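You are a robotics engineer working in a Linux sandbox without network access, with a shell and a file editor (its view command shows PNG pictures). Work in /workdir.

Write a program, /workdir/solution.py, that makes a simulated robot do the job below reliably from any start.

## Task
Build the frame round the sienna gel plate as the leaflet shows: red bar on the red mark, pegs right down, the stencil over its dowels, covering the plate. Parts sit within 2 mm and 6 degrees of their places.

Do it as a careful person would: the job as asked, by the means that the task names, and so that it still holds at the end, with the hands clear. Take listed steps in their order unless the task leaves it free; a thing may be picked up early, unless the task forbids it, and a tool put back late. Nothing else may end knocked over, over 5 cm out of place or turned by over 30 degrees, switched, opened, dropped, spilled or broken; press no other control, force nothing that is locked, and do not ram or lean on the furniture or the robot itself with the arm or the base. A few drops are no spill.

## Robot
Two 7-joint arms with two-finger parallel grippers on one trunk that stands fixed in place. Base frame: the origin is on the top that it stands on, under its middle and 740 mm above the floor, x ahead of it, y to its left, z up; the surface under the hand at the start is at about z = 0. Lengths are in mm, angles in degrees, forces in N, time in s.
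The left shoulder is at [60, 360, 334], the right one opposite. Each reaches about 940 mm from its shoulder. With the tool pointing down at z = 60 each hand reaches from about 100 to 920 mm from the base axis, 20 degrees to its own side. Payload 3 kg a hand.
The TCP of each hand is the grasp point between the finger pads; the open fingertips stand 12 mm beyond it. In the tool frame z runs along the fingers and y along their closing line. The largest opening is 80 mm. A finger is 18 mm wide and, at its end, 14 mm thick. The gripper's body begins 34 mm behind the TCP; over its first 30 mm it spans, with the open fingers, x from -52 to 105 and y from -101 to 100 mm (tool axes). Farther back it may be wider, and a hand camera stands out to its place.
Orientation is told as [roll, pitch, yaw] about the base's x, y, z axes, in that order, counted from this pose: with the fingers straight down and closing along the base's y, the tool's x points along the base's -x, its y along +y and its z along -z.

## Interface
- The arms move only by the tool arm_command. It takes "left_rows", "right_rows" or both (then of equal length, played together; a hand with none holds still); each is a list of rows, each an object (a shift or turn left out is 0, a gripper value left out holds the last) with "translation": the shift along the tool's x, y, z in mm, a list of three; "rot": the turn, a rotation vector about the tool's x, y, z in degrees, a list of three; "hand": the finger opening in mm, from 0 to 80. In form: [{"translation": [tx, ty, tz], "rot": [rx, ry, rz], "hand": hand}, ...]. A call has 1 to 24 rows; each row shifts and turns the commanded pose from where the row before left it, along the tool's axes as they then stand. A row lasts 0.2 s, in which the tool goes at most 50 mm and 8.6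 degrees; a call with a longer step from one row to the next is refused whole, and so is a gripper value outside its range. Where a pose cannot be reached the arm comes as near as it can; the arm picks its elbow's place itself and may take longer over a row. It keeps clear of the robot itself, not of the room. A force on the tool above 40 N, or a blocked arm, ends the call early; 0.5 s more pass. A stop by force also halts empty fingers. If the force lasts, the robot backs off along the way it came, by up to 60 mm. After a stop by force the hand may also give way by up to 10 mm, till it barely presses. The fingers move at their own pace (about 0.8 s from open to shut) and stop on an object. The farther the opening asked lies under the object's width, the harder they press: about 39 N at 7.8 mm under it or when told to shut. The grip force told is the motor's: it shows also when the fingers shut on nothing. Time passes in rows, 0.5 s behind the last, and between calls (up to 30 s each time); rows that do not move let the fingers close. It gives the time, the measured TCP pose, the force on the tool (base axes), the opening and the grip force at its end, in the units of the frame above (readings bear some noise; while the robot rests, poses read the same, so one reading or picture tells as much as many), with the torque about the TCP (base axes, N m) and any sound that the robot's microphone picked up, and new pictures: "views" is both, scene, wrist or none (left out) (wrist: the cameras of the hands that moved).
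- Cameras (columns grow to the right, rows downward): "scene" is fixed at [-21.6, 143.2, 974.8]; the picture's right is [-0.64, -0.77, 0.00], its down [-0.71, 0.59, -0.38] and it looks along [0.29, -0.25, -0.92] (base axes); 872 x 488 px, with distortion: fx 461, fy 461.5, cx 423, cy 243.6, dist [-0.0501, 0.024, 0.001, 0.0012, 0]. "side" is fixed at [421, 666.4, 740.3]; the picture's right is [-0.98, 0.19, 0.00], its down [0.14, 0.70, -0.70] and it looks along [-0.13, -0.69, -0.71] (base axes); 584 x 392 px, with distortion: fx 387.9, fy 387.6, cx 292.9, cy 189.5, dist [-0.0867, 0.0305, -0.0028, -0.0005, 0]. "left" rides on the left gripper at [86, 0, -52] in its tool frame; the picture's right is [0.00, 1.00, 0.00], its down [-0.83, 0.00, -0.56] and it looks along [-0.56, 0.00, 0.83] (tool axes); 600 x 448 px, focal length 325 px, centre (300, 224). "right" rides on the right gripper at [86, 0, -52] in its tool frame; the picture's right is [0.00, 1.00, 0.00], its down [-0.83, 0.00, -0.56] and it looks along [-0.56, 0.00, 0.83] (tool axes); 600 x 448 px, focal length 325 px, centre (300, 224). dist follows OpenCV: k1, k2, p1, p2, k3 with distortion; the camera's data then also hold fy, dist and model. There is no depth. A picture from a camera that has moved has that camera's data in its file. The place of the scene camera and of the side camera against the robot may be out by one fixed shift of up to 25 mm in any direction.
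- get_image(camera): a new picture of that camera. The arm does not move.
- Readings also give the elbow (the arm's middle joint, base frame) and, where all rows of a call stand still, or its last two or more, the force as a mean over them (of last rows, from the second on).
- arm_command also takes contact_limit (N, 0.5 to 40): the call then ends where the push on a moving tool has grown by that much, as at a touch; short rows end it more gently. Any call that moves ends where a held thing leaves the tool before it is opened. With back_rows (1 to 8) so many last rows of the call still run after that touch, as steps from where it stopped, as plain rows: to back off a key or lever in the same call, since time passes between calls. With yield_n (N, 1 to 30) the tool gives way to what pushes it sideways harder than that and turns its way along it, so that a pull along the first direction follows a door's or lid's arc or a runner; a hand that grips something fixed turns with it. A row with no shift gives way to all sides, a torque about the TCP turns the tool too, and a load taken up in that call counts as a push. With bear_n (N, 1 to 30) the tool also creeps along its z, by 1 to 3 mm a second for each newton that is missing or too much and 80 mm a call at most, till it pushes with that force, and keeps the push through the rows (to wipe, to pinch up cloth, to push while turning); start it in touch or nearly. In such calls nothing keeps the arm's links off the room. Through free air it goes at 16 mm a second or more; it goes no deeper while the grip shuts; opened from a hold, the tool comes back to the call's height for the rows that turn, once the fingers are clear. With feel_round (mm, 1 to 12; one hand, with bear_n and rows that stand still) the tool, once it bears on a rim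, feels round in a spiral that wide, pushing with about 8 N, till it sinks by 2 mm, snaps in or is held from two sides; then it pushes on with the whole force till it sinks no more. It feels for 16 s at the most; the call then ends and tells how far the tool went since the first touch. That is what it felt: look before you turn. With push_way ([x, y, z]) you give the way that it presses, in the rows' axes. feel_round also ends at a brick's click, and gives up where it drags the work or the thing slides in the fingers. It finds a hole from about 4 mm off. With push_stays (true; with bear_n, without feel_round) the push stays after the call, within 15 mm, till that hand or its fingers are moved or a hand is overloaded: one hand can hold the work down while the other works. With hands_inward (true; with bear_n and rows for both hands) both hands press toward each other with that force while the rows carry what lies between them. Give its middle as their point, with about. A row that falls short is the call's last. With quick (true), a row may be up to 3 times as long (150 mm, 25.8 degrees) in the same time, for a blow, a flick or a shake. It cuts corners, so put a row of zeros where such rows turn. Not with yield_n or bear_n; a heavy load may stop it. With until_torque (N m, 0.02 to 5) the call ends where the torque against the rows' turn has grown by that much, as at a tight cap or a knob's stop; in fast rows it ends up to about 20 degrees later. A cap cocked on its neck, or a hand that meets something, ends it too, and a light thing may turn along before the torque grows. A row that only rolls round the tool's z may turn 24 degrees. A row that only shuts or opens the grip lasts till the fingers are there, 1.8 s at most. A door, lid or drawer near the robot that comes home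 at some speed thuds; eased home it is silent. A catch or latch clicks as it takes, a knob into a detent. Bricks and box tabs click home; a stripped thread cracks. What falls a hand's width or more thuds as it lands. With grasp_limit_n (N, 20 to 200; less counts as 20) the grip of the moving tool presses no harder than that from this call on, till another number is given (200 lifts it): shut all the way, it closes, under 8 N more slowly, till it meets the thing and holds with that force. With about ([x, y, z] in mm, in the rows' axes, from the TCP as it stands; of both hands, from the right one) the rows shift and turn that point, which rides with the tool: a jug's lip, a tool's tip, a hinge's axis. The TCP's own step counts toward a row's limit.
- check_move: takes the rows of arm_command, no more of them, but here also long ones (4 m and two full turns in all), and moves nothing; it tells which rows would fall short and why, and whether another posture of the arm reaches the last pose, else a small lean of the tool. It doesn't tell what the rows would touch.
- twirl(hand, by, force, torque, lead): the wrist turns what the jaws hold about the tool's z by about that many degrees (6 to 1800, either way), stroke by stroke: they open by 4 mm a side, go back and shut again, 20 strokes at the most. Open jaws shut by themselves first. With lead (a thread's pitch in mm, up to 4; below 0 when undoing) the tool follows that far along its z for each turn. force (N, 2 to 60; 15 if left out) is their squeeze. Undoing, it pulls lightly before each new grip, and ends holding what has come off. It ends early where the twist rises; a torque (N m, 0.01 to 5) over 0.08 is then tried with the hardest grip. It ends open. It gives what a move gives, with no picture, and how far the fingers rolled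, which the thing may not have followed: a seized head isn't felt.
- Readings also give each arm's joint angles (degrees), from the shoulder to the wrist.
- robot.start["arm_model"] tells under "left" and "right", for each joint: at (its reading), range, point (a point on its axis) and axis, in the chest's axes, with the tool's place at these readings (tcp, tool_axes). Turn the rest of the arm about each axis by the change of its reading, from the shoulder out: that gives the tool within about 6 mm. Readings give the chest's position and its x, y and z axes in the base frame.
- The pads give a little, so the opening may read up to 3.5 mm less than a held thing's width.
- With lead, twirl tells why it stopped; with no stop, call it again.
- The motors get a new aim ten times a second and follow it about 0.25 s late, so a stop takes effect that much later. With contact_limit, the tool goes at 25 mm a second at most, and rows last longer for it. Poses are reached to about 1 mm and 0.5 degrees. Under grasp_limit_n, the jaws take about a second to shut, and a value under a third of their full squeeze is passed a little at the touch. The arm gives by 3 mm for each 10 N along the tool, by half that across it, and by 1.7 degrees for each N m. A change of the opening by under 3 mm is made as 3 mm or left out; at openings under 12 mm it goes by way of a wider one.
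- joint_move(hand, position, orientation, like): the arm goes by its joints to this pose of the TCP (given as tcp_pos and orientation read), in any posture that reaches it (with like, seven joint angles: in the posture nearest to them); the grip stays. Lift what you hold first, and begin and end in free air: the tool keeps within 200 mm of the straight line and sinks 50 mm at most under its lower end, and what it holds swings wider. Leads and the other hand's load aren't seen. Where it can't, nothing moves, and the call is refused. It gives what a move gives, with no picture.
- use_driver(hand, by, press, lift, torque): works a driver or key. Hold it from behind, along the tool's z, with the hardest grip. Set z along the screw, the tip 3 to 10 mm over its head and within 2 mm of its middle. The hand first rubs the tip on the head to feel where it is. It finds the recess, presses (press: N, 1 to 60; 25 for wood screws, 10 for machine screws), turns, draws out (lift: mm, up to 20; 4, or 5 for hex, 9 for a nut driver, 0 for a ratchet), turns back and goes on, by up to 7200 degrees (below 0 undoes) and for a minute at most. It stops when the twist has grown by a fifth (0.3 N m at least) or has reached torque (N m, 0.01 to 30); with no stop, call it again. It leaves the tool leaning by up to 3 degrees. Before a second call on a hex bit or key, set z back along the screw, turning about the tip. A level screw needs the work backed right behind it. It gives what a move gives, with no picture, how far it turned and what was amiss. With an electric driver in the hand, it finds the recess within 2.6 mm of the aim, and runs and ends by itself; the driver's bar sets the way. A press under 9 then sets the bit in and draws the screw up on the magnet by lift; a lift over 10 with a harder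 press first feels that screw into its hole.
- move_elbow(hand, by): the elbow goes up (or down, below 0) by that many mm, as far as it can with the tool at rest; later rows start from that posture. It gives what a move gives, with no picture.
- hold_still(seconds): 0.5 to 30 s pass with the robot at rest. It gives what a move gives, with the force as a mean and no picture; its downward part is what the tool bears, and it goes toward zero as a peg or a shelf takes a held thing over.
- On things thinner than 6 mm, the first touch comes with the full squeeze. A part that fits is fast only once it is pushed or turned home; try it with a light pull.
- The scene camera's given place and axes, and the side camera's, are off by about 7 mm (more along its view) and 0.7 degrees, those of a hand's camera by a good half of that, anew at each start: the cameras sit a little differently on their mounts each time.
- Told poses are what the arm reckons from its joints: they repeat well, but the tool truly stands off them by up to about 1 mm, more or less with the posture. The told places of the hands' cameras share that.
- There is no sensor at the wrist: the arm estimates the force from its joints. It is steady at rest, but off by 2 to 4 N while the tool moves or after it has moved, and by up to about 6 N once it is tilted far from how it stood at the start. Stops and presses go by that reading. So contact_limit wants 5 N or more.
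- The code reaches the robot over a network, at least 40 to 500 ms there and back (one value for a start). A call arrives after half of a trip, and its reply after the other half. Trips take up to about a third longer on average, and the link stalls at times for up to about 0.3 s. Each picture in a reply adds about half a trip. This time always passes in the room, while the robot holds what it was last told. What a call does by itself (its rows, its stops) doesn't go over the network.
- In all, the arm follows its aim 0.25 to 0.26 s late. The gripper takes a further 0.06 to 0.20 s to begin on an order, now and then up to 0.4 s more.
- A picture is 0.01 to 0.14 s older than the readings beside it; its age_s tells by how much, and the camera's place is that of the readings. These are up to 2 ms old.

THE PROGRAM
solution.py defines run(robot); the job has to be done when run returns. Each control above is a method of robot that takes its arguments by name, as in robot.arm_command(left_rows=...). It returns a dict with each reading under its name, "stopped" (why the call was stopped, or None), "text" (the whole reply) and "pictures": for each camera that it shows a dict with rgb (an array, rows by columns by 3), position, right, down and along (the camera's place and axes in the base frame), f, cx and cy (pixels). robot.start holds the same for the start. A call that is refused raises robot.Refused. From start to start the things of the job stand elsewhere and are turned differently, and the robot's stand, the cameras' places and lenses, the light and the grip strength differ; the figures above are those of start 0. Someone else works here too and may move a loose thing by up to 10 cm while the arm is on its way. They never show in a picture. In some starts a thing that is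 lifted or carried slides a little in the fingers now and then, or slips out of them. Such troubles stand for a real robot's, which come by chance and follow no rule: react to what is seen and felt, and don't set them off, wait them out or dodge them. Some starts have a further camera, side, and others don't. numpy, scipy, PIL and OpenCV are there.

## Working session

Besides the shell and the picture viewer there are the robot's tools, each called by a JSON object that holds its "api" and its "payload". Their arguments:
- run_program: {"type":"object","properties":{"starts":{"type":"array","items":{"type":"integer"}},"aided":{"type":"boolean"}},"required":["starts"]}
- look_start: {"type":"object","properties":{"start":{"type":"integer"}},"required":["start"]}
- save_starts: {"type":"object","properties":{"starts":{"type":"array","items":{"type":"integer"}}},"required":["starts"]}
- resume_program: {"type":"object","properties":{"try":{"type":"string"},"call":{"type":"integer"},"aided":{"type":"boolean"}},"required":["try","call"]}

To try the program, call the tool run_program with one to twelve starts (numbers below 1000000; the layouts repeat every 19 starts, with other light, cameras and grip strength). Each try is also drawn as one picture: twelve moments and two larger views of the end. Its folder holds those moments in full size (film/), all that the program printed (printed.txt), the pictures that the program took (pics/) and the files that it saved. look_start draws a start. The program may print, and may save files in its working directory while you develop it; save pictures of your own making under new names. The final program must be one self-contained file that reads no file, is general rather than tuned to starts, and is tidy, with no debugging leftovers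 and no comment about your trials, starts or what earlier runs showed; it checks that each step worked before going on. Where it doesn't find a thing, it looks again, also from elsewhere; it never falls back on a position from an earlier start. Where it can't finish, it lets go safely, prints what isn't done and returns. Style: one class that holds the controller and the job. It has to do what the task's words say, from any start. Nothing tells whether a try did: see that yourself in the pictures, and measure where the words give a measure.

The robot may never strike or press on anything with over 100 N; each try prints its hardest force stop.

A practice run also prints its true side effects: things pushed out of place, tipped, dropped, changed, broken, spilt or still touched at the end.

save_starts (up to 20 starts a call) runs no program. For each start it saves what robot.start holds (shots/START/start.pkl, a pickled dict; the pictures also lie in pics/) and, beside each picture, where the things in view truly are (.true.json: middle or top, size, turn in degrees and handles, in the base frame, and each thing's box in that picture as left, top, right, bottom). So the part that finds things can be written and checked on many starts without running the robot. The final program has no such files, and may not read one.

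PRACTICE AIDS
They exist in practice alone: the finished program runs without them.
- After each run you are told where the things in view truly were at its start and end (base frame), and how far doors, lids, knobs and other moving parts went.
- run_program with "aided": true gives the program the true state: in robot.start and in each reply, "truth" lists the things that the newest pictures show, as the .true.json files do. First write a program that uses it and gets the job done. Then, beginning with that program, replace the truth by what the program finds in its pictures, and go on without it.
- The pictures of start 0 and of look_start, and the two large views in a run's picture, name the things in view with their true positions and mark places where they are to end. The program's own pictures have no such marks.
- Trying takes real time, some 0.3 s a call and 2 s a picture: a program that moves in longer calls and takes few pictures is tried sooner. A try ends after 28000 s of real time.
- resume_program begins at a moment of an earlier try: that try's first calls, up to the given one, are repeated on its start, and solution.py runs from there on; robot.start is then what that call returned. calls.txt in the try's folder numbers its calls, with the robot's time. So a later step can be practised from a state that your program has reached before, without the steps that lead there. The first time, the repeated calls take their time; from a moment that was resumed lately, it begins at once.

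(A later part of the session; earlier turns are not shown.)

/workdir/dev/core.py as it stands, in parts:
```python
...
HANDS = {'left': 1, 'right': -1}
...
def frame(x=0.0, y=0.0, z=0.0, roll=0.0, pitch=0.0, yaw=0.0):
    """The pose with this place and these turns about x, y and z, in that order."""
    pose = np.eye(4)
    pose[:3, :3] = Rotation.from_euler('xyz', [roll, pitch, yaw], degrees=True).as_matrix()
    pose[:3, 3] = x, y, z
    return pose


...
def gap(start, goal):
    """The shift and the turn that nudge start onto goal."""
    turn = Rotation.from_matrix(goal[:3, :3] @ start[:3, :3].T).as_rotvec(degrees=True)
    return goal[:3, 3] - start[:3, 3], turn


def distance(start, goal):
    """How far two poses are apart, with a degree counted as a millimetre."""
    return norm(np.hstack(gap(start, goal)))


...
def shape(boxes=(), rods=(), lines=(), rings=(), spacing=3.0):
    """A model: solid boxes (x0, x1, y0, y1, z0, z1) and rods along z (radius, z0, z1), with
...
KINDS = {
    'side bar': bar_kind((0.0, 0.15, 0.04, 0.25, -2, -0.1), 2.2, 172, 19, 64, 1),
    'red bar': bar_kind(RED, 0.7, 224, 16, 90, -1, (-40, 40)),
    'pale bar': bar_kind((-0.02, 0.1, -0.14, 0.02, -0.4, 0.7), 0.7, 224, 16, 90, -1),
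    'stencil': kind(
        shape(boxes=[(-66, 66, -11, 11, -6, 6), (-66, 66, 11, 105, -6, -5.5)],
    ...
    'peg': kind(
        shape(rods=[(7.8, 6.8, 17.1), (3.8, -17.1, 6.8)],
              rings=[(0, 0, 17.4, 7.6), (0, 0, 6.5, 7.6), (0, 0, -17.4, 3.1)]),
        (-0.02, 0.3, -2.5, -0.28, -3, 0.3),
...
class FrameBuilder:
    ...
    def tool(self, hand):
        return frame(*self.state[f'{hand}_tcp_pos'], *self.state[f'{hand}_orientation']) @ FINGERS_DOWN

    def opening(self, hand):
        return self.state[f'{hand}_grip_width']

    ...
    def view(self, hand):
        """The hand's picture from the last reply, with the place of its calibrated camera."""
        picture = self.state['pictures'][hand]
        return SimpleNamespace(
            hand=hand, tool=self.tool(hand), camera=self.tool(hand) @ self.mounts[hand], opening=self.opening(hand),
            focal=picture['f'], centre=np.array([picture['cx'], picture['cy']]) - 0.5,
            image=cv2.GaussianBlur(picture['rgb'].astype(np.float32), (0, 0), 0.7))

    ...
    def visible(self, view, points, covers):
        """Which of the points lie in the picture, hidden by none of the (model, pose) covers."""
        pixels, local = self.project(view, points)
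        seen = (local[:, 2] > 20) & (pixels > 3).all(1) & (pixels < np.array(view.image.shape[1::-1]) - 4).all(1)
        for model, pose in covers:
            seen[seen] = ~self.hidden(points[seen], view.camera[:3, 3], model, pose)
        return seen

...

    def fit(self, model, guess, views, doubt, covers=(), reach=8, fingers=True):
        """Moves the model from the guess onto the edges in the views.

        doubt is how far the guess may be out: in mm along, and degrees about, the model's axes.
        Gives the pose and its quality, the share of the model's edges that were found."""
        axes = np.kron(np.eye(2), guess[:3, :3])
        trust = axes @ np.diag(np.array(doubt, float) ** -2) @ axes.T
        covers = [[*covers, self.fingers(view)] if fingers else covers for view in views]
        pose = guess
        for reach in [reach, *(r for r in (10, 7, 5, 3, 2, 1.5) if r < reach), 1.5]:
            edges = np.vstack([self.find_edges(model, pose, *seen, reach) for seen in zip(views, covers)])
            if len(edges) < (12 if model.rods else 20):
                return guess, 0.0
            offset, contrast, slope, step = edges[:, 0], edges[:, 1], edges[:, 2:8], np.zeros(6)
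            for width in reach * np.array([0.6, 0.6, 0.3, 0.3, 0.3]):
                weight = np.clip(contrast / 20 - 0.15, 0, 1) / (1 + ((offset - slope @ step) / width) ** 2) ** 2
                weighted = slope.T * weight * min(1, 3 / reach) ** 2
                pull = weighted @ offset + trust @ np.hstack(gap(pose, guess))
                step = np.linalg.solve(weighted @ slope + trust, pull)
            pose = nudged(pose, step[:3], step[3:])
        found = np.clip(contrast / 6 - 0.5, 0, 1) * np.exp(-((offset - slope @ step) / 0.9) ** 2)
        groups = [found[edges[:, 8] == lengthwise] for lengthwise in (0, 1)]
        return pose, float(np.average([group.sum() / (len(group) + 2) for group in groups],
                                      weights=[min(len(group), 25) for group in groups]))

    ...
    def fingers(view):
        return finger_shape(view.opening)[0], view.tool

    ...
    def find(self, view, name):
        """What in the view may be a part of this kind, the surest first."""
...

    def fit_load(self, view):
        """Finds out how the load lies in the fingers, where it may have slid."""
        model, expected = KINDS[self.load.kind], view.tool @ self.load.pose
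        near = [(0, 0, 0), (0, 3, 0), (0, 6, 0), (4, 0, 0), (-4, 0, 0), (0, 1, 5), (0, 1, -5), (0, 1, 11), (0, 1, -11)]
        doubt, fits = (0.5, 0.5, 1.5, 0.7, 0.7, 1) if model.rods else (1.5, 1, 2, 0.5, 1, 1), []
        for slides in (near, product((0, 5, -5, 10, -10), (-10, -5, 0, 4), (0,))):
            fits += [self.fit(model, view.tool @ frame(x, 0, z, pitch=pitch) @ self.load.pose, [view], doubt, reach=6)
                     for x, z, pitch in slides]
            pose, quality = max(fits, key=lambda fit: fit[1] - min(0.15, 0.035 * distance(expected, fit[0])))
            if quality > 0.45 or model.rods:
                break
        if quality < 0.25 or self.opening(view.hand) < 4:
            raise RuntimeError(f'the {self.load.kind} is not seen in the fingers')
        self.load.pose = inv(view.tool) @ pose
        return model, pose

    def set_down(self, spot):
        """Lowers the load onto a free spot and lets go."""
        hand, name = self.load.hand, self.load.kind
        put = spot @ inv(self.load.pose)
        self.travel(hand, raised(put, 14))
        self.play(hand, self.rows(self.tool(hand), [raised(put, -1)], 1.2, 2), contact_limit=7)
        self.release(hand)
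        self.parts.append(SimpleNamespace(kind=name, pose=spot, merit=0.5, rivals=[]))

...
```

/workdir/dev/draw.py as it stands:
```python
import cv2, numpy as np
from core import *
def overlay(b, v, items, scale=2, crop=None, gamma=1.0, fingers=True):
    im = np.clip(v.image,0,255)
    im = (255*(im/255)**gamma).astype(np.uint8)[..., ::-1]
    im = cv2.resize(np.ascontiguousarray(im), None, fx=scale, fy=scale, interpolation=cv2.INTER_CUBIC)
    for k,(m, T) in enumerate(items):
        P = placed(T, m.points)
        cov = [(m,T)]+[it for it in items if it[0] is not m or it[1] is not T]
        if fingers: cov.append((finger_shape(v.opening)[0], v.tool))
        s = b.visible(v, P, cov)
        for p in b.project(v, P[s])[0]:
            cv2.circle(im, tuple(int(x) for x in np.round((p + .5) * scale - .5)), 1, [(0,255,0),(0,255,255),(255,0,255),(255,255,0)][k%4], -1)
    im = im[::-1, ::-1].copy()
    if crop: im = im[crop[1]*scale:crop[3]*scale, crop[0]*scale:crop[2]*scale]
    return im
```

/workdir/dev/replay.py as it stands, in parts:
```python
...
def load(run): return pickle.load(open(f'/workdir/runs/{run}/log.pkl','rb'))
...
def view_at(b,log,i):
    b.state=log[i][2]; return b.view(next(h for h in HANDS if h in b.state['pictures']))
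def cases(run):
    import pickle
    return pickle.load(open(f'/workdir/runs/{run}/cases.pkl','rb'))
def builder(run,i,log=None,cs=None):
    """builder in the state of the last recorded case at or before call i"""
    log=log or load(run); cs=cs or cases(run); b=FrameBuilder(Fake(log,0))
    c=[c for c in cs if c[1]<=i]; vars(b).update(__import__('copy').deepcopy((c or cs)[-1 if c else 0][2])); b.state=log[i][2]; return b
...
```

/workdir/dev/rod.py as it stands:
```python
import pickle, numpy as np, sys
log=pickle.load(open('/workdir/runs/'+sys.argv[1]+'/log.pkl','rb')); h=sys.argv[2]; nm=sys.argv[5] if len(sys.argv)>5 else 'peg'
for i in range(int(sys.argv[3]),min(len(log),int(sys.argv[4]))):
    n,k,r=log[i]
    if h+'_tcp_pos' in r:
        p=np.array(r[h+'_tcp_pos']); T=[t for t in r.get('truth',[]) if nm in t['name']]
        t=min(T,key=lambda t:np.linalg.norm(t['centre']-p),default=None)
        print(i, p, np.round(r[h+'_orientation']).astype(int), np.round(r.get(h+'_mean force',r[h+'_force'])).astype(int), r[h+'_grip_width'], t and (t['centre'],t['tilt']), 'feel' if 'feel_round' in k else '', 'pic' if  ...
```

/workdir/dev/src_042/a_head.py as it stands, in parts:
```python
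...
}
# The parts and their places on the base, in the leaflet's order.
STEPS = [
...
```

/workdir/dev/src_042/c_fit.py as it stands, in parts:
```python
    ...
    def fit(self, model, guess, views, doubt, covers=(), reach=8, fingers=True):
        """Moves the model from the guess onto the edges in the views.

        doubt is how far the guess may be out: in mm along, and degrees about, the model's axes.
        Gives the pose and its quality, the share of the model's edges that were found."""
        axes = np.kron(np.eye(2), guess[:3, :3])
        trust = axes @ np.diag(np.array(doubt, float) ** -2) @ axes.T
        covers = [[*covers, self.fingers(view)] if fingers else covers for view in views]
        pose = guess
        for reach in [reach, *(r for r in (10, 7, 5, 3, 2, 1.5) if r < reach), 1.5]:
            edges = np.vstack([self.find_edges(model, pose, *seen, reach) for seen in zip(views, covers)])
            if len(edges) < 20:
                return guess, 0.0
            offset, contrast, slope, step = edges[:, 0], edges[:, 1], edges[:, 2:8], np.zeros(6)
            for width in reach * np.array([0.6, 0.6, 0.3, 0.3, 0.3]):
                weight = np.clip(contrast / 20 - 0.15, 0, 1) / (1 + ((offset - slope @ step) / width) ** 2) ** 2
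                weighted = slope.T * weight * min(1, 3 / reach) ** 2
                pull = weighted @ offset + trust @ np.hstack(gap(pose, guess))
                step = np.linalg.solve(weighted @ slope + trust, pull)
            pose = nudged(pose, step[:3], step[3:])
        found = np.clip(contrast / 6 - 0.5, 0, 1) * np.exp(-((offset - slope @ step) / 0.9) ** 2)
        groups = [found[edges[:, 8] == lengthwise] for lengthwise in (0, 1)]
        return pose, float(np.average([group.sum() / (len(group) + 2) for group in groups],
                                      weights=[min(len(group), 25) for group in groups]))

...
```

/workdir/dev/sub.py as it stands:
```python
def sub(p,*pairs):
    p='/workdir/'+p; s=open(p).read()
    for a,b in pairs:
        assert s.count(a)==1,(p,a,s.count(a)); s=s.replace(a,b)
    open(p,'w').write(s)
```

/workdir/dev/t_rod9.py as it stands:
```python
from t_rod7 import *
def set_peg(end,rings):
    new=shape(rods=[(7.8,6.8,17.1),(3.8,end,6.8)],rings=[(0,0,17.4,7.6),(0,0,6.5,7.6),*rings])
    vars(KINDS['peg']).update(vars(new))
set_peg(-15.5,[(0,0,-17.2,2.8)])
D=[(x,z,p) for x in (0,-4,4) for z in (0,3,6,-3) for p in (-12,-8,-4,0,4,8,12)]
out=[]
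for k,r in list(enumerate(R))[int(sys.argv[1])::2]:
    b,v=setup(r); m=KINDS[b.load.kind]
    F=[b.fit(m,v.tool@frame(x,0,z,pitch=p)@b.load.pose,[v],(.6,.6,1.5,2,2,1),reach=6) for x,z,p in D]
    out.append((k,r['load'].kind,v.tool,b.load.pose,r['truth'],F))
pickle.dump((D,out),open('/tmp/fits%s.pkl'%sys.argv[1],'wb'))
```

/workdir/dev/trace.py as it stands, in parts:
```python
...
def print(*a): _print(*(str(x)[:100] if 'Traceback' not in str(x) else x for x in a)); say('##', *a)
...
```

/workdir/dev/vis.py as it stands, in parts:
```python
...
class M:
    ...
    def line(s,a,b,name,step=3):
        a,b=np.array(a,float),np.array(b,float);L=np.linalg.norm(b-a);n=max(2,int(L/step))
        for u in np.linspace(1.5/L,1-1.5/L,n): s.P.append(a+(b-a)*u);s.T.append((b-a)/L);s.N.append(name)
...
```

View /tmp/m.png

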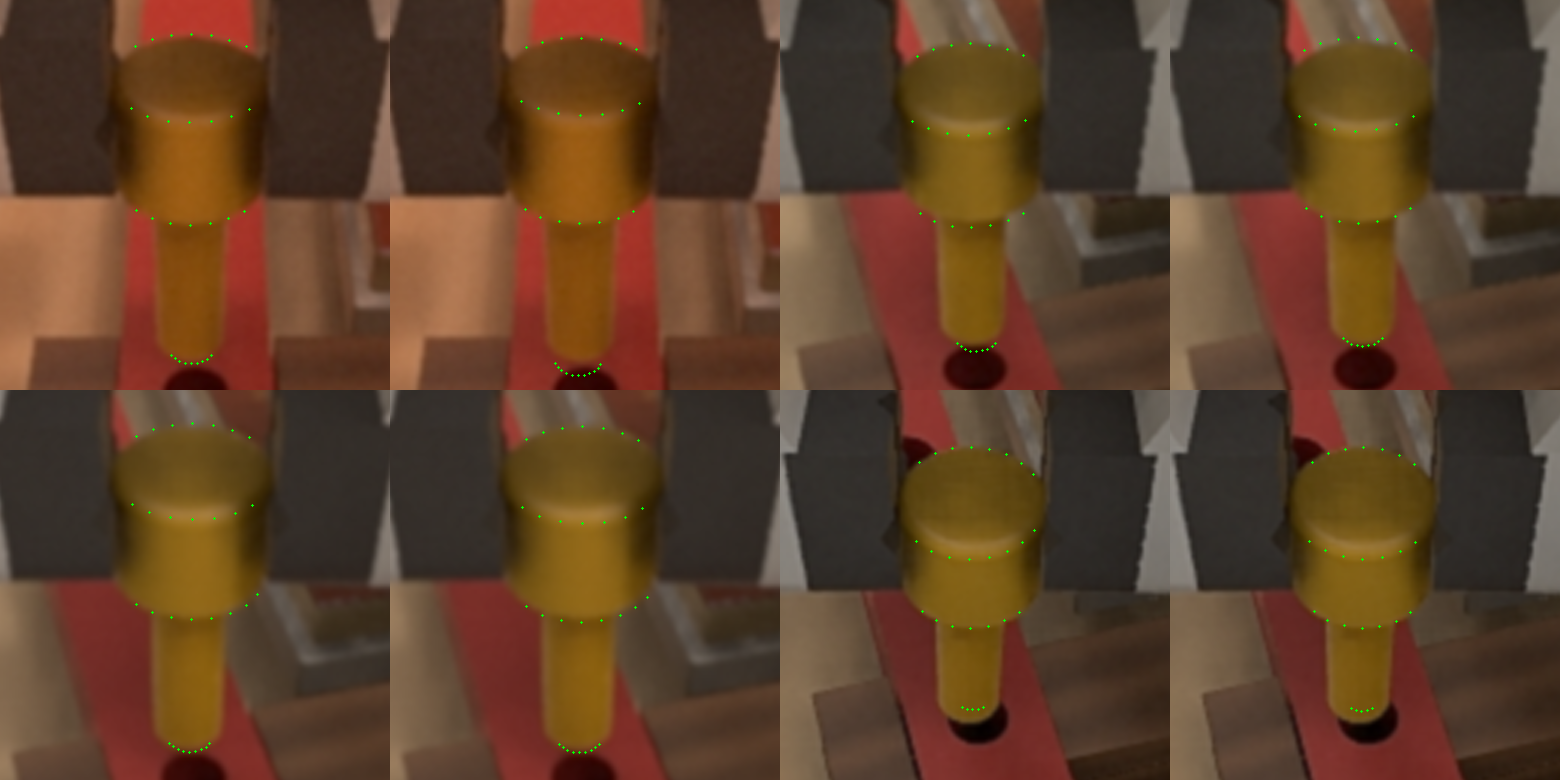

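```bash
cd /workdir/dev && sed -i 's/^set_peg(-15.5,\[(0,0,-17.2,2.8)\])/set_peg(-15.8,[(0,0,-16.0,3.8),(0,0,-17.2,2.8)])/' t_rod9.py && sed -i '/^import t_rod2/,$d' t_rod10.py && (python t_rod9.py 0 & python t_rod9.py 1; wait); python t_rod10.py
```

```text
all 0.03 0.008 0.25 n 178 rms [0.53 1.06] 
     43:35/37(3.4) 44:11/3(3.3) 59:10/13(6.1) 63:5/5(3.0) 106:1/1(3.1) 159:11/0(3.5) 160:33/36(4.6)
all 0.02 0.008 0.25 n 178 rms [0.5  1.07] 
     44:11/4(2.7) 59:10/13(6.1) 62:1/1(7.4) 63:5/5(3.0) 106:1/1(3.1) 159:11/6(5.2) 160:33/36(4.6)
all 0.02 0.005 0.25 n 179 rms [0.5  1.07] 
     44:11/4(2.7) 59:10/13(6.1) 62:1/1(7.4) 63:5/5(3.0) 106:1/1(3.1) 159:11/6(5.2)
all 0.03 0.012 0.2 n 179 rms [0.53 1.06] 
     43:35/37(3.4) 44:11/3(3.3) 63:5/5(3.0) 106:1/1(3.1) 136:8/7(6.0) 159:11/0(3.5)
all 0.04 0.008 0.2 n 176 rms [0.53 1.06] 
     43:35/37(3.4) 44:11/3(3.3) 59:10/13(6.1) 63:5/5(3.0) 106:1/1(3.1) 136:8/7(6.0) 159:11/0(3.5) 160:33/36(4.6) 171:1/12(1.9)
C 0.03 0.008 0.25 n 177 rms [0.56 1.07] 
     43:35/37(3.4) 44:11/3(3.3) 59:10/13(6.1) 63:5/5(3.0) 106:1/1(3.1) 159:11/0(3.5) 160:33/36(4.6) 170:1/2(5.4)
C 0.02 0.008 0.25 n 178 rms [0.53 1.08] 
     44:11/3(3.3) 59:10/13(6.1) 63:5/5(3.0) 106:1/1(3.1) 159:11/0(3.5) 160:33/36(4.6) 170:1/2(5.4)
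C 0.02 0.005 0.25 n 179 rms [0.52 1.08] 
     44:11/3(3.3) 59:10/13(6.1) 63:5/5(3.0) 106:1/1(3.1) 159:11/0(3.5) 170:1/2(5.4)
C 0.03 0.012 0.2 n 177 rms [0.55 1.07] 
     43:35/37(3.4) 44:11/3(3.3) 59:10/13(6.1) 63:5/5(3.0) 106:1/1(3.1) 136:8/2(2.6) 159:11/0(3.5) 170:1/2(5.4)
C 0.04 0.008 0.2 n 176 rms [0.56 1.07] 
     43:35/37(3.4) 44:11/3(3.3) 59:10/13(6.1) 63:5/5(3.0) 106:1/1(3.1) 159:11/0(3.5) 160:33/36(4.6) 170:1/2(5.4) 171:1/12(1.9)
```

```bash
cd /workdir && cp dev/core.py /tmp/core_tmp.py && python dev/build.py final >/dev/null && cp dev/core.py /tmp/core_old.py && cat > /tmp/e.py <<'EOF'
import sys; sys.path.insert(0,'/workdir/dev')
from sub import sub
sub('src/a_head.py',("""        shape(rods=[(7.8, 6.8, 17.1), (3.8, -17.1, 6.8)],
              rings=[(0, 0, 17.4, 7.6), (0, 0, 6.5, 7.6), (0, 0, -17.4, 3.1)]),""",
"""        shape(rods=[(7.8, 6.8, 17.1), (3.8, -15.8, 6.8)],
              rings=[(0, 0, 17.4, 7.6), (0, 0, 6.5, 7.6), (0, 0, -16, 3.8), (0, 0, -17.2, 2.8)]),"""))
sub('src/c_fit.py',("def fit(self, model, guess, views, doubt, covers=(), reach=8, fingers=True):","def fit(self, model, guess, views, doubt, covers=(), reach=8, fingers=True, fewest=20):"),
("        Gives the pose and its quality, the share of the model's edges that were found.\"\"\"","        Gives the pose and its quality: the share of the model's edges that were found, or 0 where\n        fewer than fewest points on them are in view.\"\"\""),
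("if len(edges) < 20:","if len(edges) < fewest:"))
s=open('src/f_job.py').read()
a=s.index("    def fit_load(self, view):"); b=s.index("    def set_down(")
new='''    def fit_held_rod(self, view):
        """Tries how far a rod may have slid and swung in the fingers; a small slide counts as likelier."""
        held, doubt = self.load.pose, (0.6, 0.6, 1.5, 2, 2, 1)

        def merit(fit):
            slide, swing = gap(frame(), inv(view.tool) @ fit[0] @ inv(held))
            return fit[1] - min(0.25, 0.03 * norm(slide) + 0.008 * norm(swing))
        guesses = [view.tool @ frame(x, 0, z, pitch=pitch) @ held
                   for x, z, pitch in product((0, -4, 4), (0, 3, 6, -3), range(-12, 13, 4))]
        return max((self.fit(KINDS[self.load.kind], guess, [view], doubt, reach=6, fewest=12) for guess in guesses),
                   key=merit)

    def fit_held_bar(self, view):
        """Does the same for a bar or the stencil: first near where it was gripped, then farther off."""
        model, held, doubt, fits = KINDS[self.load.kind], self.load.pose, (1.5, 1, 2, 0.5, 1, 1), []
        near = [(0, 0, 0), (0, 3, 0), (0, 6, 0), (4, 0, 0), (-4, 0, 0), (0, 1, 5), (0, 1, -5), (0, 1, 11), (0, 1, -11)]
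        for slides in (near, product((0, 5, -5, 10, -10), (-10, -5, 0, 4), (0,))):
            fits += [self.fit(model, view.tool @ frame(x, 0, z, pitch=pitch) @ held, [view], doubt, reach=6)
                     for x, z, pitch in slides]
            best = max(fits, key=lambda fit: fit[1] - min(0.15, 0.035 * distance(view.tool @ held, fit[0])))
            if best[1] > 0.45:
                break
        return best

    def fit_load(self, view):
        """Finds out how the load lies in the fingers. Gives its model and its pose."""
        model = KINDS[self.load.kind]
        pose, quality = self.fit_held_rod(view) if model.rods else self.fit_held_bar(view)
        if quality < 0.25 or self.opening(view.hand) < 4:
            raise RuntimeError(f'the {self.load.kind} is not seen in the fingers')
        self.load.pose = inv(view.tool) @ pose
        return model, pose

'''
open('src/f_job.py','w').write(s[:a]+new+s[b:])
EOF
python /tmp/e.py && python dev/build.py dev dev/trace.py && cd dev && python t_rod2.py | grep -v "true tilt [012] est [012]"; cat ../src/d_find.py | sed -n 1,250p
```

```text
1517 lines
43 031_start33 666 peg true tilt 35 est 37.3 exp 45.1 err [ 0.22 -3.14 -1.16] grip 83
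44 031_start33 679 peg true tilt 11 est 3.1 exp 0.4 err [-0.57 -0.06 -3.2 ] grip 4
59 036_start33 41 peg true tilt 10 est 13.5 exp 0.1 err [ 0.89  3.61 -4.84] grip 13
63 039_start38 131 peg true tilt 5 est 5.3 exp 0.5 err [0.6  2.52 1.6 ] grip 0
64 039_start38 166 peg true tilt 2 est 3.6 exp 0.2 err [0.81 0.85 0.29] grip 3
159 042_start54 290 peg true tilt 11 est 0.4 exp 0.4 err [ 3.46  0.49 -0.53] grip 51
160 042_start54 359 peg true tilt 33 est 35.7 exp 45.4 err [ 0.48  4.49 -0.58] grip 73
128 tilt err rms 1.36 pos mean [ 0.13  0.48 -0.17] sd [0.7  0.84 0.77] true tilts (array([ 0.,  1.,  2.,  3.,  4.,  5.,  7.,  8., 10., 11., 33., 35., 36., 40., 42., 43.]), array([17, 79, 14,  1,  1,  1,  1,  1,  2,  2,  1,  3,  1,  1,  1,  2]))
57 tilt err rms 0.48 pos mean [ 0.03 -0.21 -0.03] sd [0.57 0.53 0.42] true tilts (array([ 0.,  1., 45.]), array([31, 21,  5]))

    # ------------------------------------------------------------------ finding things

    def likeness(self, view, model):
        """For each pixel, from 0 to 1, how well it has the model's colour."""
        red, green, blue = np.log(view.image + 4).transpose(2, 0, 1)
        around = np.log(cv2.medianBlur(view.image[..., 2].astype(np.uint8), 61) + 4.0)
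        if model.colour[2, 1] < 0:
            around = np.maximum(around, np.median(blue))
        cast = self.casts[view.hand]
        tint = np.dstack([red - green - cast[0], blue - green - cast[1], blue - around])
        excess = (tint - np.clip(tint, *model.colour.T)) / [0.05, 0.06, 0.12]
        return np.exp(-(excess ** 2).sum(2)).astype(np.float32)

    def patches(self, view, likeness, length, width, height):
        """Level patches of this size, at this height, that stand out in the likeness: (match, pose)."""
        layers = np.dstack([likeness, np.log(view.image + 8)])
        cell, eye, along = (2.0 if length > 50 else 1.0), view.camera[:3, 3], view.camera[:3, 2]
        middle = eye + along * (height - eye[2]) / along[2]
        count = int(2.2 * norm(middle - eye) / cell)
        lens = np.array([[view.focal, 0, view.centre[0]], [0, view.focal, view.centre[1]], [0, 0, 1]])
        inner, rim, outer = (tuple(int((size + margin) / cell) // 2 * 2 + 1 for size in (length, width))
                             for margin in (0, 4, 24))
        found = []
        for yaw in np.arange(0, 180, 400 / length) if length > width else [0]:
            plane = frame(*middle, yaw=yaw) @ frame(-count * cell / 2, -count * cell / 2)
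            mapping = lens @ (inv(view.camera) @ plane)[:3, [0, 1, 3]] @ np.diag([cell, cell, 1])
            flat = cv2.warpPerspective(layers, mapping, (count, count), flags=cv2.WARP_INVERSE_MAP | cv2.INTER_LINEAR,
                                       borderMode=cv2.BORDER_REPLICATE)
            inside, near, far = (cv2.boxFilter(flat[..., 0], -1, box, normalize=False) for box in (inner, rim, outer))
            match = inside / (np.prod(inner) + far - near)
            across_x, across_y = (cv2.transform(np.abs(cv2.Sobel(flat, -1, *way)), np.array([[0, 1, 1, 1]]))
                                  for way in ((1, 0), (0, 1)))
            edge = cv2.blur((across_y - across_x) / (across_y + across_x + 0.6), (inner[0], 1))
            score = match * (1 + np.roll(edge, inner[1] // 2, 0) + np.roll(edge, -(inner[1] // 2), 0))
            for row, column in np.argwhere((score == cv2.dilate(score, np.ones((9, 9)))) & (match > 0.3)):
                found.append((score[row, column], match[row, column], plane, column * cell, row * cell))
        best = []
        for _, match, plane, *place in sorted(found, key=lambda peak: -peak[0])[:200]:
            pose = plane @ frame(*place)
            if len(best) < 7 and all(norm(pose[:2, 3] - other[:2, 3]) > max(10, length / 5) for _, other in best):
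                best.append((float(match), pose))
        return best

    @staticmethod
    def fingers(view):
        return finger_shape(view.opening)[0], view.tool

    @staticmethod
    def relief(things, margin=0):
        """A map of the heights of these (model, pose) things, each widened by margin mm."""
        heights = np.zeros((1800 // CELL, 900 // CELL), np.float32)
        solids = [placed(pose, corners) for model, pose in things for corners in model.solids]
        for corners in sorted(solids, key=lambda corners: corners[:, 2].max()):
            outline = cv2.convexHull(np.round((corners[:, :2] + [0, 900]) / CELL).astype(np.int32))
            cv2.fillConvexPoly(heights, outline, float(corners[:, 2].max()))
        return cv2.dilate(heights, np.ones((2 * margin // CELL + 1,) * 2))

    @staticmethod
    def height_at(heights, points):
        cells = np.round((points[..., :2] + [0, 900]) / CELL).astype(int)
        return heights[np.clip(cells[..., 1], 0, len(heights) - 1), np.clip(cells[..., 0], 0, heights.shape[1] - 1)]

    def seated(self, slots):
        """Those parts of these slots that are in place, as (model, pose)."""
        return [(KINDS[slot.kind], self.base @ slot.pose) for slot in slots if slot.done]

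    def work(self):
        """The base and what has been built on it, as (model, pose)."""
        return [(BASE, self.base), *self.seated(self.slots)]

    def fixed_things(self):
        """The board with its racks and the work, as (model, pose)."""
        return [(BOARD, self.base), (FITTINGS, self.base), *self.work()]

    def rests(self, view, patch, height, floors):
        """The patch slid along its line of sight to each level where a thing of this height can stand."""
        eye, found = view.camera[:3, 3], []
        ray = (patch[:3, 3] - eye) / (patch[2, 3] - eye[2])
        for floor in np.unique(np.round(floors)):
            spot = eye + ray * (floor + height - eye[2])
            under = spot + np.array(list(product((-3, 3), (-3, 3), (0,))))
            if any((np.abs(self.height_at(heights, under) - floor) < 1).any() for heights in floors):
                found.append(nudged(patch, spot - height * UP - patch[:3, 3]))
        return found

    def find(self, view, name):
        """What in the view may be a part of this kind, the surest first."""
        model, fixed = KINDS[name], self.fixed_things()
        floors = [self.relief([(BOARD, self.base), *things]) for things in ([], self.work())]
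        solid = cv2.erode(floors[1], np.ones((3, 3)))
        if name in self.last_seen:
            others = fixed + [(KINDS[part.kind], part.pose) for part in self.parts if part.kind != name]
            floors += [self.relief(others, margin) for margin in ((0,) if model.rods else (10, 50))]
        likeness, found = self.likeness(view, model), []
        for corners in [placed(pose, corners) for other, pose in fixed if other is model for corners in model.solids]:
            cv2.fillConvexPoly(likeness, cv2.convexHull(self.project(view, corners)[0].astype(np.int32)), 0)
        if name == 'dowel':
            rim, local = self.project(view, placed(self.base, TRAY_RIM))
            if local[:, 2].min() > 50:
                cv2.polylines(likeness, [rim.astype(np.int32)], True, 0, int(7 * view.focal / local[:, 2].mean()))
        for size, stances in model.stances:
            for match, patch in self.patches(view, likeness, *size[:2], size[2] + 12):
                for guess in [rest @ stance for rest in self.rests(view, patch, size[2], floors) for stance in stances]:
                    pose, quality = self.fit_loose(model, guess, view)
                    if name in self.last_seen and quality * match > 0.16:
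                        pose, quality = self.refit_widely(model, pose, quality, view)
                    points = placed(pose, model.points)
                    shown = self.visible(view, points, [self.fingers(view)]).mean()
                    sunk = (points[:, 2] < self.height_at(solid, points) - 5).mean()
                    merit = quality * match * shown * (sunk < 0.08) * (1 if pose[2, 2] > 0.9 else 0.8)
                    found.append(SimpleNamespace(kind=name, pose=pose, merit=merit))
        return sorted(found, key=lambda part: -part.merit)

    def fit_loose(self, model, guess, view, reach=4):
        """Fits a part that rests as guessed. A long one may lean on something, if that fits clearly better."""
        covers, upright = self.fixed_things(), np.abs(guess[2, :3]) > 0.9
        resting = np.r_[np.where(upright, 0.3, 3), np.where(upright, 3, 0.2)]
        if model.rods:
            return self.fit(model, guess, [view], resting, covers, reach)
        guesses = [guess @ frame(y=y) for y in (-3, 3)]
        level, leaning = (self.best_fit(model, guesses, [view], doubt, covers, reach + 1)
                          for doubt in (resting, (4, 3, 3, 3 if model is KINDS['stencil'] else 0.2, 3, 3)))
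        return leaning if leaning[1] > level[1] + 0.1 else level

    def refit_widely(self, model, pose, quality, view):
        """Gives a middling fit of a long part a second chance: it may lie farther along, or tipped on an edge."""
        if model.rods or not 0.3 < quality < 0.66:
            return pose, quality
        slid = [pose @ frame(x) for x in (-24, -16, -8, 8, 16, 24)]
        tipped = [raised(pose, 5) @ frame(x, roll=roll) for x in (-8, 0, 8) for roll in (18, -18)]
        fits = [self.best_fit(model, guesses, [view], doubt, self.fixed_things(), 6)
                for guesses, doubt in ((slid, (3, 3, 0.5, 0.2, 0.5, 3)), (tipped, (4, 3, 3, 3, 3, 3)))]
        better = [fit for fit, least in zip(fits, (0.5, 0.7)) if fit[1] > least]
        return max([(pose, quality), *better], key=lambda fit: fit[1])

    def look_down(self, hand, x, y, height=340):
        """Takes a picture straight down from this place."""
        self.use(hand)
        self.travel(hand, tool_pose((x, y, height), 0, CAMERA_LEAN) @ frame(*-CAMERA_PLACE), opening=80, look=True)
        return self.view(hand)

    def assembly(self):
        """One model of the base with the bars that are in place."""
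        pieces = [(BASE, frame()), *((KINDS[slot.kind], slot.pose) for slot in self.slots[:4] if slot.done)]
        solids = [placed(pose, corners) for model, pose in pieces for corners in model.solids]
        return SimpleNamespace(points=np.vstack([placed(pose, model.points) for model, pose in pieces]),
                               tangents=np.vstack([model.tangents @ pose[:3, :3].T for model, pose in pieces]),
                               boxes=np.array([np.c_[corners.min(0), corners.max(0)] for corners in solids]), rods=())

    def track_base(self, view, covers=()):
        """Follows the base, which shifts a little with its board under the work."""
        pose, quality = self.fit(self.assembly(), self.base, [view], (3, 3, 1.5, 0.2, 0.2, 0.6),
                                 [*self.seated(self.slots[4:]), *covers])
        self.base_lost = quality < 0.4
        if self.base_lost:
            raise RuntimeError('the base is not seen where it was')
        self.base = frame(*pose[:3, 3], yaw=heading(pose[:3, 0]))

    def find_base(self):
        """Finds the base by its red mark, or by the red bar once that covers the mark."""
        length, width, _ = (KINDS['red bar'] if self.slots[2].done else BASE).stances[0][0]
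        for hand, x, y in (('right', 330, -40), ('right', 330, -300), ('left', 330, 240), ('left', 380, 0)):
            view = self.look_down(hand, x, y)
            self.calibrate_on_fingers(view)
            patches = self.patches(view, self.likeness(view, BASE), length, width, 24 + 16 * self.slots[2].done)
            guesses = [frame(*patch[:2, 3], 12, yaw=heading(patch[:3, 0])) @ stance
                       for _, patch in patches for stance in BASE.stances[0][1]]
            pose, quality = self.best_fit(self.assembly(), guesses, [view], (5, 5, 3, 0.5, 0.5, 2), reach=10)
            if quality > 0.5:
                self.base, self.base_lost = frame(*pose[:3, 3], yaw=heading(pose[:3, 0])), False
                return
        raise RuntimeError('the base is not found')

    def calibrate(self, hand):
        """Sets the camera's place by the fingers, and its lean and colour cast by the level wooden base."""
        for height in (290, 260, 320):
            view = self.look_down(hand, self.base[0, 3] + 10, self.base[1, 3], height)
            self.calibrate_on_fingers(view)
            pose, quality = self.fit(self.assembly(), self.base, [view], (5, 5, 5, 1, 1, 1))
            view.camera = nudged(view.camera, turn=np.degrees(np.cross(pose[:3, 2], UP)))
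            if quality > 0.5 and self.calibrate_on_fingers(view, 0.5) > 0.5:
                self.track_base(view)
                wood = placed(self.base, list(product((-92, -84, 90), range(-70, 71, 10), (0,))))
                colours = self.sample(view.image, self.project(view, wood[None])[0])[0]
                red, green, blue = np.log(np.median(colours, 0) + 4)
                self.casts[hand] = red - green, blue - green
                return view
        raise RuntimeError(f'the {hand} camera cannot be calibrated')

    def loose(self, name):
        """The known parts of this kind that are not in place yet."""
        return [part for part in self.parts if part.kind == name]

    def forget(self, part):
        self.parts = [other for other in self.parts if other is not part]

    def lost(self, name, pose, how):
        """The failure that a part is gone from this pose, where the search for it will begin."""
        self.last_seen[name] = pose[:3, 3]
        return RuntimeError(f'the {name} {how}')

    def missing(self, name):
        """How many parts of this kind are still to be found."""
        return sum(slot.kind == name and not slot.done for slot in self.slots) - len(self.loose(name))

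    def note_parts(self, view, names, doubtful):
        """Adds what the view shows of these kinds to the list of loose parts, and keeps the surest.

        With doubtful, a weaker likeness is enough."""
        for name in names:
            model = KINDS[name]
            seats = [(slot.done, self.base @ slot.pose) for slot in self.slots if slot.kind == name]
            if all(done for done, _ in seats):
                continue
            taken = [seat for done, seat in seats if done]
            found = [part for part in self.find(view, name) if part.merit > 0.15]
            least = (0.25 if model.rods else 0.36) * (0.7 if doubtful else 1)
            for part, wrong in product(found, self.mistaken):
                part.merit *= 0.75 if wrong.kind == name and self.clash(model, part.pose, wrong.pose) else 1
            kept = []
            for part in sorted(found + self.loose(name), key=lambda part: -part.merit):
                others = taken + [other.pose for other in kept]
                if part.merit > least and not any(self.clash(model, part.pose, o) for o in others):
                    kept.append(part)
                    part.rivals = [rival.pose for rival in found if norm(rival.pose[:3, 3] - part.pose[:3, 3]) < 30]
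            self.parts = [part for part in self.parts if part.kind != name] + kept[:sum(not done for done, _ in seats)]

    @staticmethod
    def clash(model, pose, other):
        """Whether two parts of one kind would be in each other's place."""
        offset = np.abs(placed(inv(other), pose[:3, 3]))
        return norm(pose[:2, 3] - other[:2, 3]) < 22 if model.rods else offset[0] < 150 and norm(offset[1:]) < 17

    def survey(self, names, near=None, doubtful=False):
        """Looks down from one place after another till no part of these kinds is missing."""
        places = self.base[:3, 3] + [
            (25, -280, 315), (25, 280, 315), (10, 0, 315), (-85, 220, 255), (-85, -230, 255),
            (60, 400, 315), (60, -400, 315), (-80, 0, 255), (80, 170, 235), (80, -170, 235)]
        if near is not None:
            first = np.clip(near + 300 * UP, places.min(0), [*places.max(0)[:2], 280])
            places = [first, *sorted(places, key=lambda place: norm(place - first))]
        for x, y, height in places:
            if not any(self.missing(name) for name in names):
                break
            hand = 'left' if y > self.base[1, 3] / 2 else 'right'
            if self.reaches(hand, [tool_pose((x, y, height), 0, CAMERA_LEAN) @ frame(*-CAMERA_PLACE)]):
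                self.note_parts(self.look_down(hand, x, y, height), names, doubtful)
```

```bash
cd /workdir/dev && cat > t_find_peg.py <<'EOF'
from replay import *
import glob,os
new=dict(vars(KINDS['peg'])); old=dict(new); old.update(vars(shape(rods=[(7.8, 6.8, 17.1), (3.8, -17.1, 6.8)],rings=[(0, 0, 17.4, 7.6), (0, 0, 6.5, 7.6), (0, 0, -17.4, 3.1)])))
runs=['030_start15','031_start33','032_start35','036_start33','042_start54','042_start53','042_start56','039_start40','042_start46','042_start64'][int(sys.argv[1])::2]
for run in runs:
    log=load(run); cs=cases(run); n=m=0
    for i,(name,kw,s) in enumerate(log):
        hand=next((h for h in HANDS if h in s.get('pictures',{})),None)
        if i<12 or not hand or 'truth' not in s: continue
        b=builder(run,i,log,cs)
        if b.base is None or s[hand+'_grip_width']<45: continue
        v=view_at(b,log,i)
        T=[t for t in s['truth'] if 'peg' in t['name'] and 'rack' not in t['name'] and 'tilt' in t and b.visible(v,np.array([t['centre']]),[b.fingers(v)])[0]]
        lying=[t for t in T if t['tilt']>45]
        if not (lying and n<4 or T and m<2 and v.tool[2,3]>150): continue
        n+=bool(lying); m+=not lying; line=[]
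        for mod in (old,new):
            vars(KINDS['peg']).update(mod); F=b.find(v,'peg')
            hit=lambda t,p: norm(p.pose[:3,3]-t['centre'])<6 and (abs(p.pose[2,2])<.8)==(45<t['tilt']<135)
            line.append(' '.join('%s%.2f'%('L'*(t['tilt']>45),max([p.merit for p in F if hit(t,p)],default=0)) for t in T)+' false %.2f'%max([p.merit for p in F if not any(hit(t,p) for t in T)],default=0))
        print(run,i,'z%.0f'%v.tool[2,3],' | '.join(line))
EOF
(python t_find_peg.py 0 > /tmp/a.txt &  python t_find_peg.py 1 > /tmp/b.txt; wait); cat /tmp/a.txt /tmp/b.txt
```

```text
030_start15 12 z199 0.59 0.00 false 0.17 | 0.59 0.00 false 0.17
030_start15 17 z248 0.58 0.55 0.66 0.73 false 0.24 | 0.58 0.55 0.66 0.73 false 0.25
030_start15 275 z188 0.00 L0.37 false 0.21 | 0.00 L0.40 false 0.19
030_start15 280 z92 L0.46 false 0.28 | L0.37 false 0.28
032_start35 12 z199 0.58 0.00 false 0.13 | 0.58 0.00 false 0.17
032_start35 17 z248 0.59 0.68 0.78 0.78 false 0.28 | 0.59 0.68 0.78 0.78 false 0.24
032_start35 303 z188 L0.41 0.55 0.47 false 0.33 | L0.39 0.55 0.47 false 0.33
032_start35 340 z116 L0.22 0.00 0.00 false 0.24 | L0.00 0.00 0.00 false 0.23
032_start35 343 z159 0.00 L0.30 0.00 false 0.29 | 0.00 L0.31 0.00 false 0.27
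032_start35 364 z189 L0.36 0.00 L0.47 false 0.29 | L0.37 0.00 L0.50 false 0.29
042_start54 12 z199 0.60 0.00 false 0.12 | 0.60 0.00 false 0.12
042_start54 17 z248 0.68 0.70 0.76 0.68 false 0.23 | 0.68 0.70 0.76 0.68 false 0.21
042_start54 167 z116 L0.50 false 0.15 | L0.47 false 0.13
042_start54 177 z189 L0.41 false 0.24 | L0.39 false 0.24
042_start54 222 z158 L0.42 0.00 false 0.13 | L0.30 0.00 false 0.13
042_start54 270 z159 L0.43 0.00 0.00 false 0.14 | L0.42 0.00 0.00 false 0.14
042_start56 15 z248 0.58 0.51 0.50 0.63 false 0.21 | 0.58 0.51 0.50 0.63 false 0.20
042_start56 41 z159 0.53 false 0.08 | 0.53 false 0.07
042_start46 15 z248 0.61 0.47 0.53 0.62 false 0.28 | 0.61 0.47 0.53 0.62 false 0.25
042_start46 41 z159 0.55 false 0.07 | 0.55 false 0.06
031_start33 12 z199 0.58 0.09 false 0.15 | 0.58 0.10 false 0.15
031_start33 17 z247 0.60 0.60 0.76 0.81 false 0.26 | 0.60 0.60 0.76 0.81 false 0.23
031_start33 566 z119 L0.18 0.00 false 0.11 | L0.18 0.00 false 0.10
031_start33 569 z159 0.00 L0.48 0.00 false 0.25 | 0.00 L0.45 0.00 false 0.22
031_start33 574 z189 L0.18 L0.41 0.00 false 0.45 | L0.19 L0.42 0.00 false 0.45
031_start33 577 z188 L0.41 0.00 false 0.24 | L0.41 0.00 false 0.24
036_start33 18 z92 0.00 L0.20 false 0.17 | 0.00 L0.19 false 0.16
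036_start33 88 z159 0.00 0.00 0.00 0.00 false 0.28 | 0.00 0.00 0.00 0.00 false 0.24
036_start33 107 z158 0.00 0.00 0.00 0.00 false 0.23 | 0.00 0.00 0.00 0.00 false 0.22
042_start53 12 z199 0.61 0.00 false 0.18 | 0.61 0.00 false 0.16
042_start53 17 z248 0.65 0.64 0.69 0.74 false 0.33 | 0.65 0.64 0.69 0.71 false 0.35
039_start40 15 z249 0.53 0.55 0.52 0.70 false 0.26 | 0.53 0.55 0.52 0.70 false 0.23
039_start40 23 z248 0.54 0.44 0.00 false 0.18 | 0.54 0.44 0.00 false 0.17
042_start64 15 z248 0.61 0.58 0.62 0.71 false 0.23 | 0.61 0.58 0.62 0.71 false 0.20
042_start64 23 z249 0.59 0.53 0.21 false 0.17 | 0.59 0.53 0.23 false 0.18
```

```bash
cd /workdir && cat > /tmp/e.py <<'EOF'
import sys; sys.path.insert(0,'/workdir/dev')
from sub import sub
sub('src/a_head.py',("""        shape(rods=[(7.8, 6.8, 17.1), (3.8, -15.8, 6.8)],
              rings=[(0, 0, 17.4, 7.6), (0, 0, 6.5, 7.6), (0, 0, -16, 3.8), (0, 0, -17.2, 2.8)]),""",
"""        shape(rods=[(7.8, 6.8, 17.1), (3.8, -17.1, 6.8)],
              rings=[(0, 0, 17.4, 7.6), (0, 0, 6.5, 7.6), (0, 0, -17.4, 3.1)]),"""),
("# The parts and their places on the base","""# Seen from close by in the fingers, a peg also shows the chamfer at its tip.
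CLOSE_UPS = {**KINDS, 'peg': shape(
    rods=[(7.8, 6.8, 17.1), (3.8, -15.8, 6.8)],
    rings=[(0, 0, 17.4, 7.6), (0, 0, 6.5, 7.6), (0, 0, -16, 3.8), (0, 0, -17.2, 2.8)])}
# The parts and their places on the base"""))
sub('src/f_job.py',("held, doubt = self.load.pose, (0.6, 0.6, 1.5, 2, 2, 1)","model, held, doubt = CLOSE_UPS[self.load.kind], self.load.pose, (0.6, 0.6, 1.5, 2, 2, 1)"),
("""        return max((self.fit(KINDS[self.load.kind], guess, [view], doubt, reach=6, fewest=12) for guess in guesses),
                   key=merit)""","""        return max((self.fit(model, guess, [view], doubt, reach=6, fewest=12) for guess in guesses), key=merit)"""))
EOF
python /tmp/e.py; python dev/build.py dev dev/trace.py; grep -v note_parts runs/042_start51/trace.txt | sed -n '/^ 12[0-9] /,/^ 2[0-9][0-9] /p' | cut -c1-190 | head -40; python dev/rod.py 042_start51 right 129 160 2>&1 | cut -c1-170 | head -40
```

```text
1520 lines
 122  260s look_again: peg (244.9 -165.6 29.4|z 0.00 0.00 1.00|x-0) q0.63 ERR[-0.1 1.4 -0.6] t0/0
 123  261s grasp: left w14.4 f28 held (0.8 0.0 20.3|z -0.00 0.00 -1.00|x75)
 124  263s ways_round: [443.4 -143.0] [443.3 97.0]
 129  272s fit_load: peg held (-3.2 0.3 22.4|z 0.19 -0.00 -0.98|x75) w14.7 ERR[-0.5 -1.1 -0.9] t11/8 !!
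 131  275s fit_load: peg held (-3.2 0.3 22.4|z 0.19 -0.01 -0.98|x75) w14.7 ERR[-0.9 -1.4 -1.2] t0/4 !!
 141  288s push_down: short 21.2 off [0.5 -1.2 21.5] !!
 156  323s push_down: short 9.3 off [0.3 -1.6 10.2] !!
## [stop] 157 stopped in row 3 (left hand): it sank and bears again, or is held from two sides; the commanded pose is now th
 167  352s push_down: short 6.1 off [0.1 0.0 6.2] !!
 172  362s measure: peg err mean [-0.1 -1.7 10.3] max 10.7 base [319.4 8.0 23.6] ERR[0.5 1.9 -7.7] t3/10 !! !!
## [stop] 183 stopped in row 4 (left hand): the force on the tool passed its limit at 41 N (the readings are from after the 
 194  395s push_down: short 0.8 off [0.6 0.3 0.8]
 198  403s measure: peg err mean [-0.2 -1.1 -0.2] max 1.2 base [319.6 7.4 23.8] ERR[-0.4 -0.5 -1.0] t2/2
 199  403s plan: peg (245.4 -217.2 29.5|z -0.00 0.00 1.00|x0) -> left cost 0.0 open 34 grip (245.4 -217.2 49.8|z 0.00 0.00 -1.00|x60) put (255.5 -82.5 53.5|z -0.00 0.00 -1.00|x60)
 201  410s look_again: peg (245.0 -216.0 29.5|z 0.00 0.00 1.00|x0) q0.77 ERR[-0.0 1.0 -0.5] t0/0
129 [ 480.6 -479.3  329.7] [  0   0 -20] [0 1 0] 80.0 ([245.0, -317.0, 30.0], 0)  pic
130 [ 480.6 -479.4  329.7] [  0   0 -20] [0 0 0] 80.0 ([245.0, -317.0, 30.0], 0)  
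131 [ 480.6 -479.4  329.7] [  0   0 -20] [0 0 0] 80.0 ([245.0, -317.0, 30.0], 0)  pic
132 [ 480.6 -479.3  329.7] [  0   0 -20] [0 0 0] 80.0 ([245.0, -317.0, 30.0], 0)  
133 [ 480.6 -479.3  329.7] [  0   0 -20] [0 0 0] 80.0 ([245.0, -317.0, 30.0], 0)  
134 [ 480.6 -479.3  329.7] [  0   0 -20] [0 0 0] 80.0 ([245.0, -317.0, 30.0], 0)  
135 [ 480.6 -479.3  329.7] [  0   0 -20] [0 0 0] 80.0 ([245.0, -317.0, 30.0], 0)  
136 [ 480.6 -479.3  329.7] [  0   0 -20] [0 0 0] 80.0 ([245.0, -317.0, 30.0], 0)  
137 [ 480.6 -479.3  329.7] [  0   0 -20] [0 0 0] 80.0 ([245.0, -317.0, 30.0], 0)  
138 [ 480.6 -479.3  329.8] [  0   0 -20] [0 0 0] 80.0 ([245.0, -317.0, 30.0], 0)  
139 [ 480.5 -479.3  329.8] [  0   0 -20] [0 0 0] 80.0 ([245.0, -317.0, 30.0], 0)  
140 [ 480.5 -479.3  329.8] [  0   0 -20] [0 0 0] 80.0 ([245.0, -317.0, 30.0], 0)  
141 [ 480.6 -479.3  329.7] [  0   0 -20] [0 0 0] 80.0 ([245.0, -317.0, 30.0], 0)  
142 [ 480.6 -479.3  329.7] [  0   0 -20] [0 0 0] 80.0 ([245.0, -317.0, 30.0], 0) feel 
143 [ 480.6 -479.3  329.7] [  0   0 -20] [0 0 0] 80.0 ([245.0, -317.0, 30.0], 0)  
144 [ 480.6 -479.3  329.7] [  0   0 -20] [0 0 0] 80.0 ([245.0, -317.0, 30.0], 0)  
145 [ 480.6 -479.3  329.8] [  0   0 -20] [0 0 0] 80.0 ([245.0, -317.0, 30.0], 0)  
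146 [ 480.5 -479.3  329.8] [  0   0 -20] [0 0 0] 80.0 ([245.0, -317.0, 30.0], 0)  
147 [ 480.5 -479.3  329.8] [  0   0 -20] [0 0 0] 80.0 ([245.0, -317.0, 30.0], 0)  
148 [ 480.5 -479.3  329.8] [  0   0 -20] [0 0 0] 80.0 ([245.0, -317.0, 30.0], 0)  
149 [ 480.5 -479.4  329.8] [  0   0 -20] [0 0 0] 80.0 ([245.0, -317.0, 30.0], 0)  
150 [ 480.5 -479.3  329.8] [  0   0 -20] [0 0 0] 80.0 ([245.0, -317.0, 30.0], 0)  
151 [ 480.5 -479.3  329.8] [  0   0 -20] [0 0 0] 80.0 ([245.0, -317.0, 30.0], 0)  
152 [ 480.5 -479.3  329.8] [  0   0 -20] [0 0 0] 80.0 ([245.0, -317.0, 30.0], 0)  
153 [ 480.5 -479.3  329.8] [  0   0 -20] [0 0 0] 80.0 ([245.0, -317.0, 30.0], 0)  
154 [ 480.5 -479.3  329.9] [  0   0 -20] [0 0 0] 80.0 ([245.0, -317.0, 30.0], 0)  
155 [ 480.5 -479.3  329.9] [  0   0 -20] [0 0 0] 80.0 ([245.0, -317.0, 30.0], 0)  
156 [ 480.6 -479.3  329.8] [  0   0 -20] [0 0 0] 80.0 ([245.0, -317.0, 30.0], 0)  
157 [ 480.6 -479.3  329.7] [  0   0 -20] [0 0 0] 80.0 ([245.0, -317.0, 30.0], 0) feel 
158 [ 480.6 -479.3  329.7] [  0   0 -20] [0 0 0] 80.0 ([245.0, -317.0, 30.0], 0)  
159 [ 480.6 -479.3  329.7] [  0   0 -20] [0 0 0] 80.0 ([245.0, -317.0, 30.0], 0)  
```

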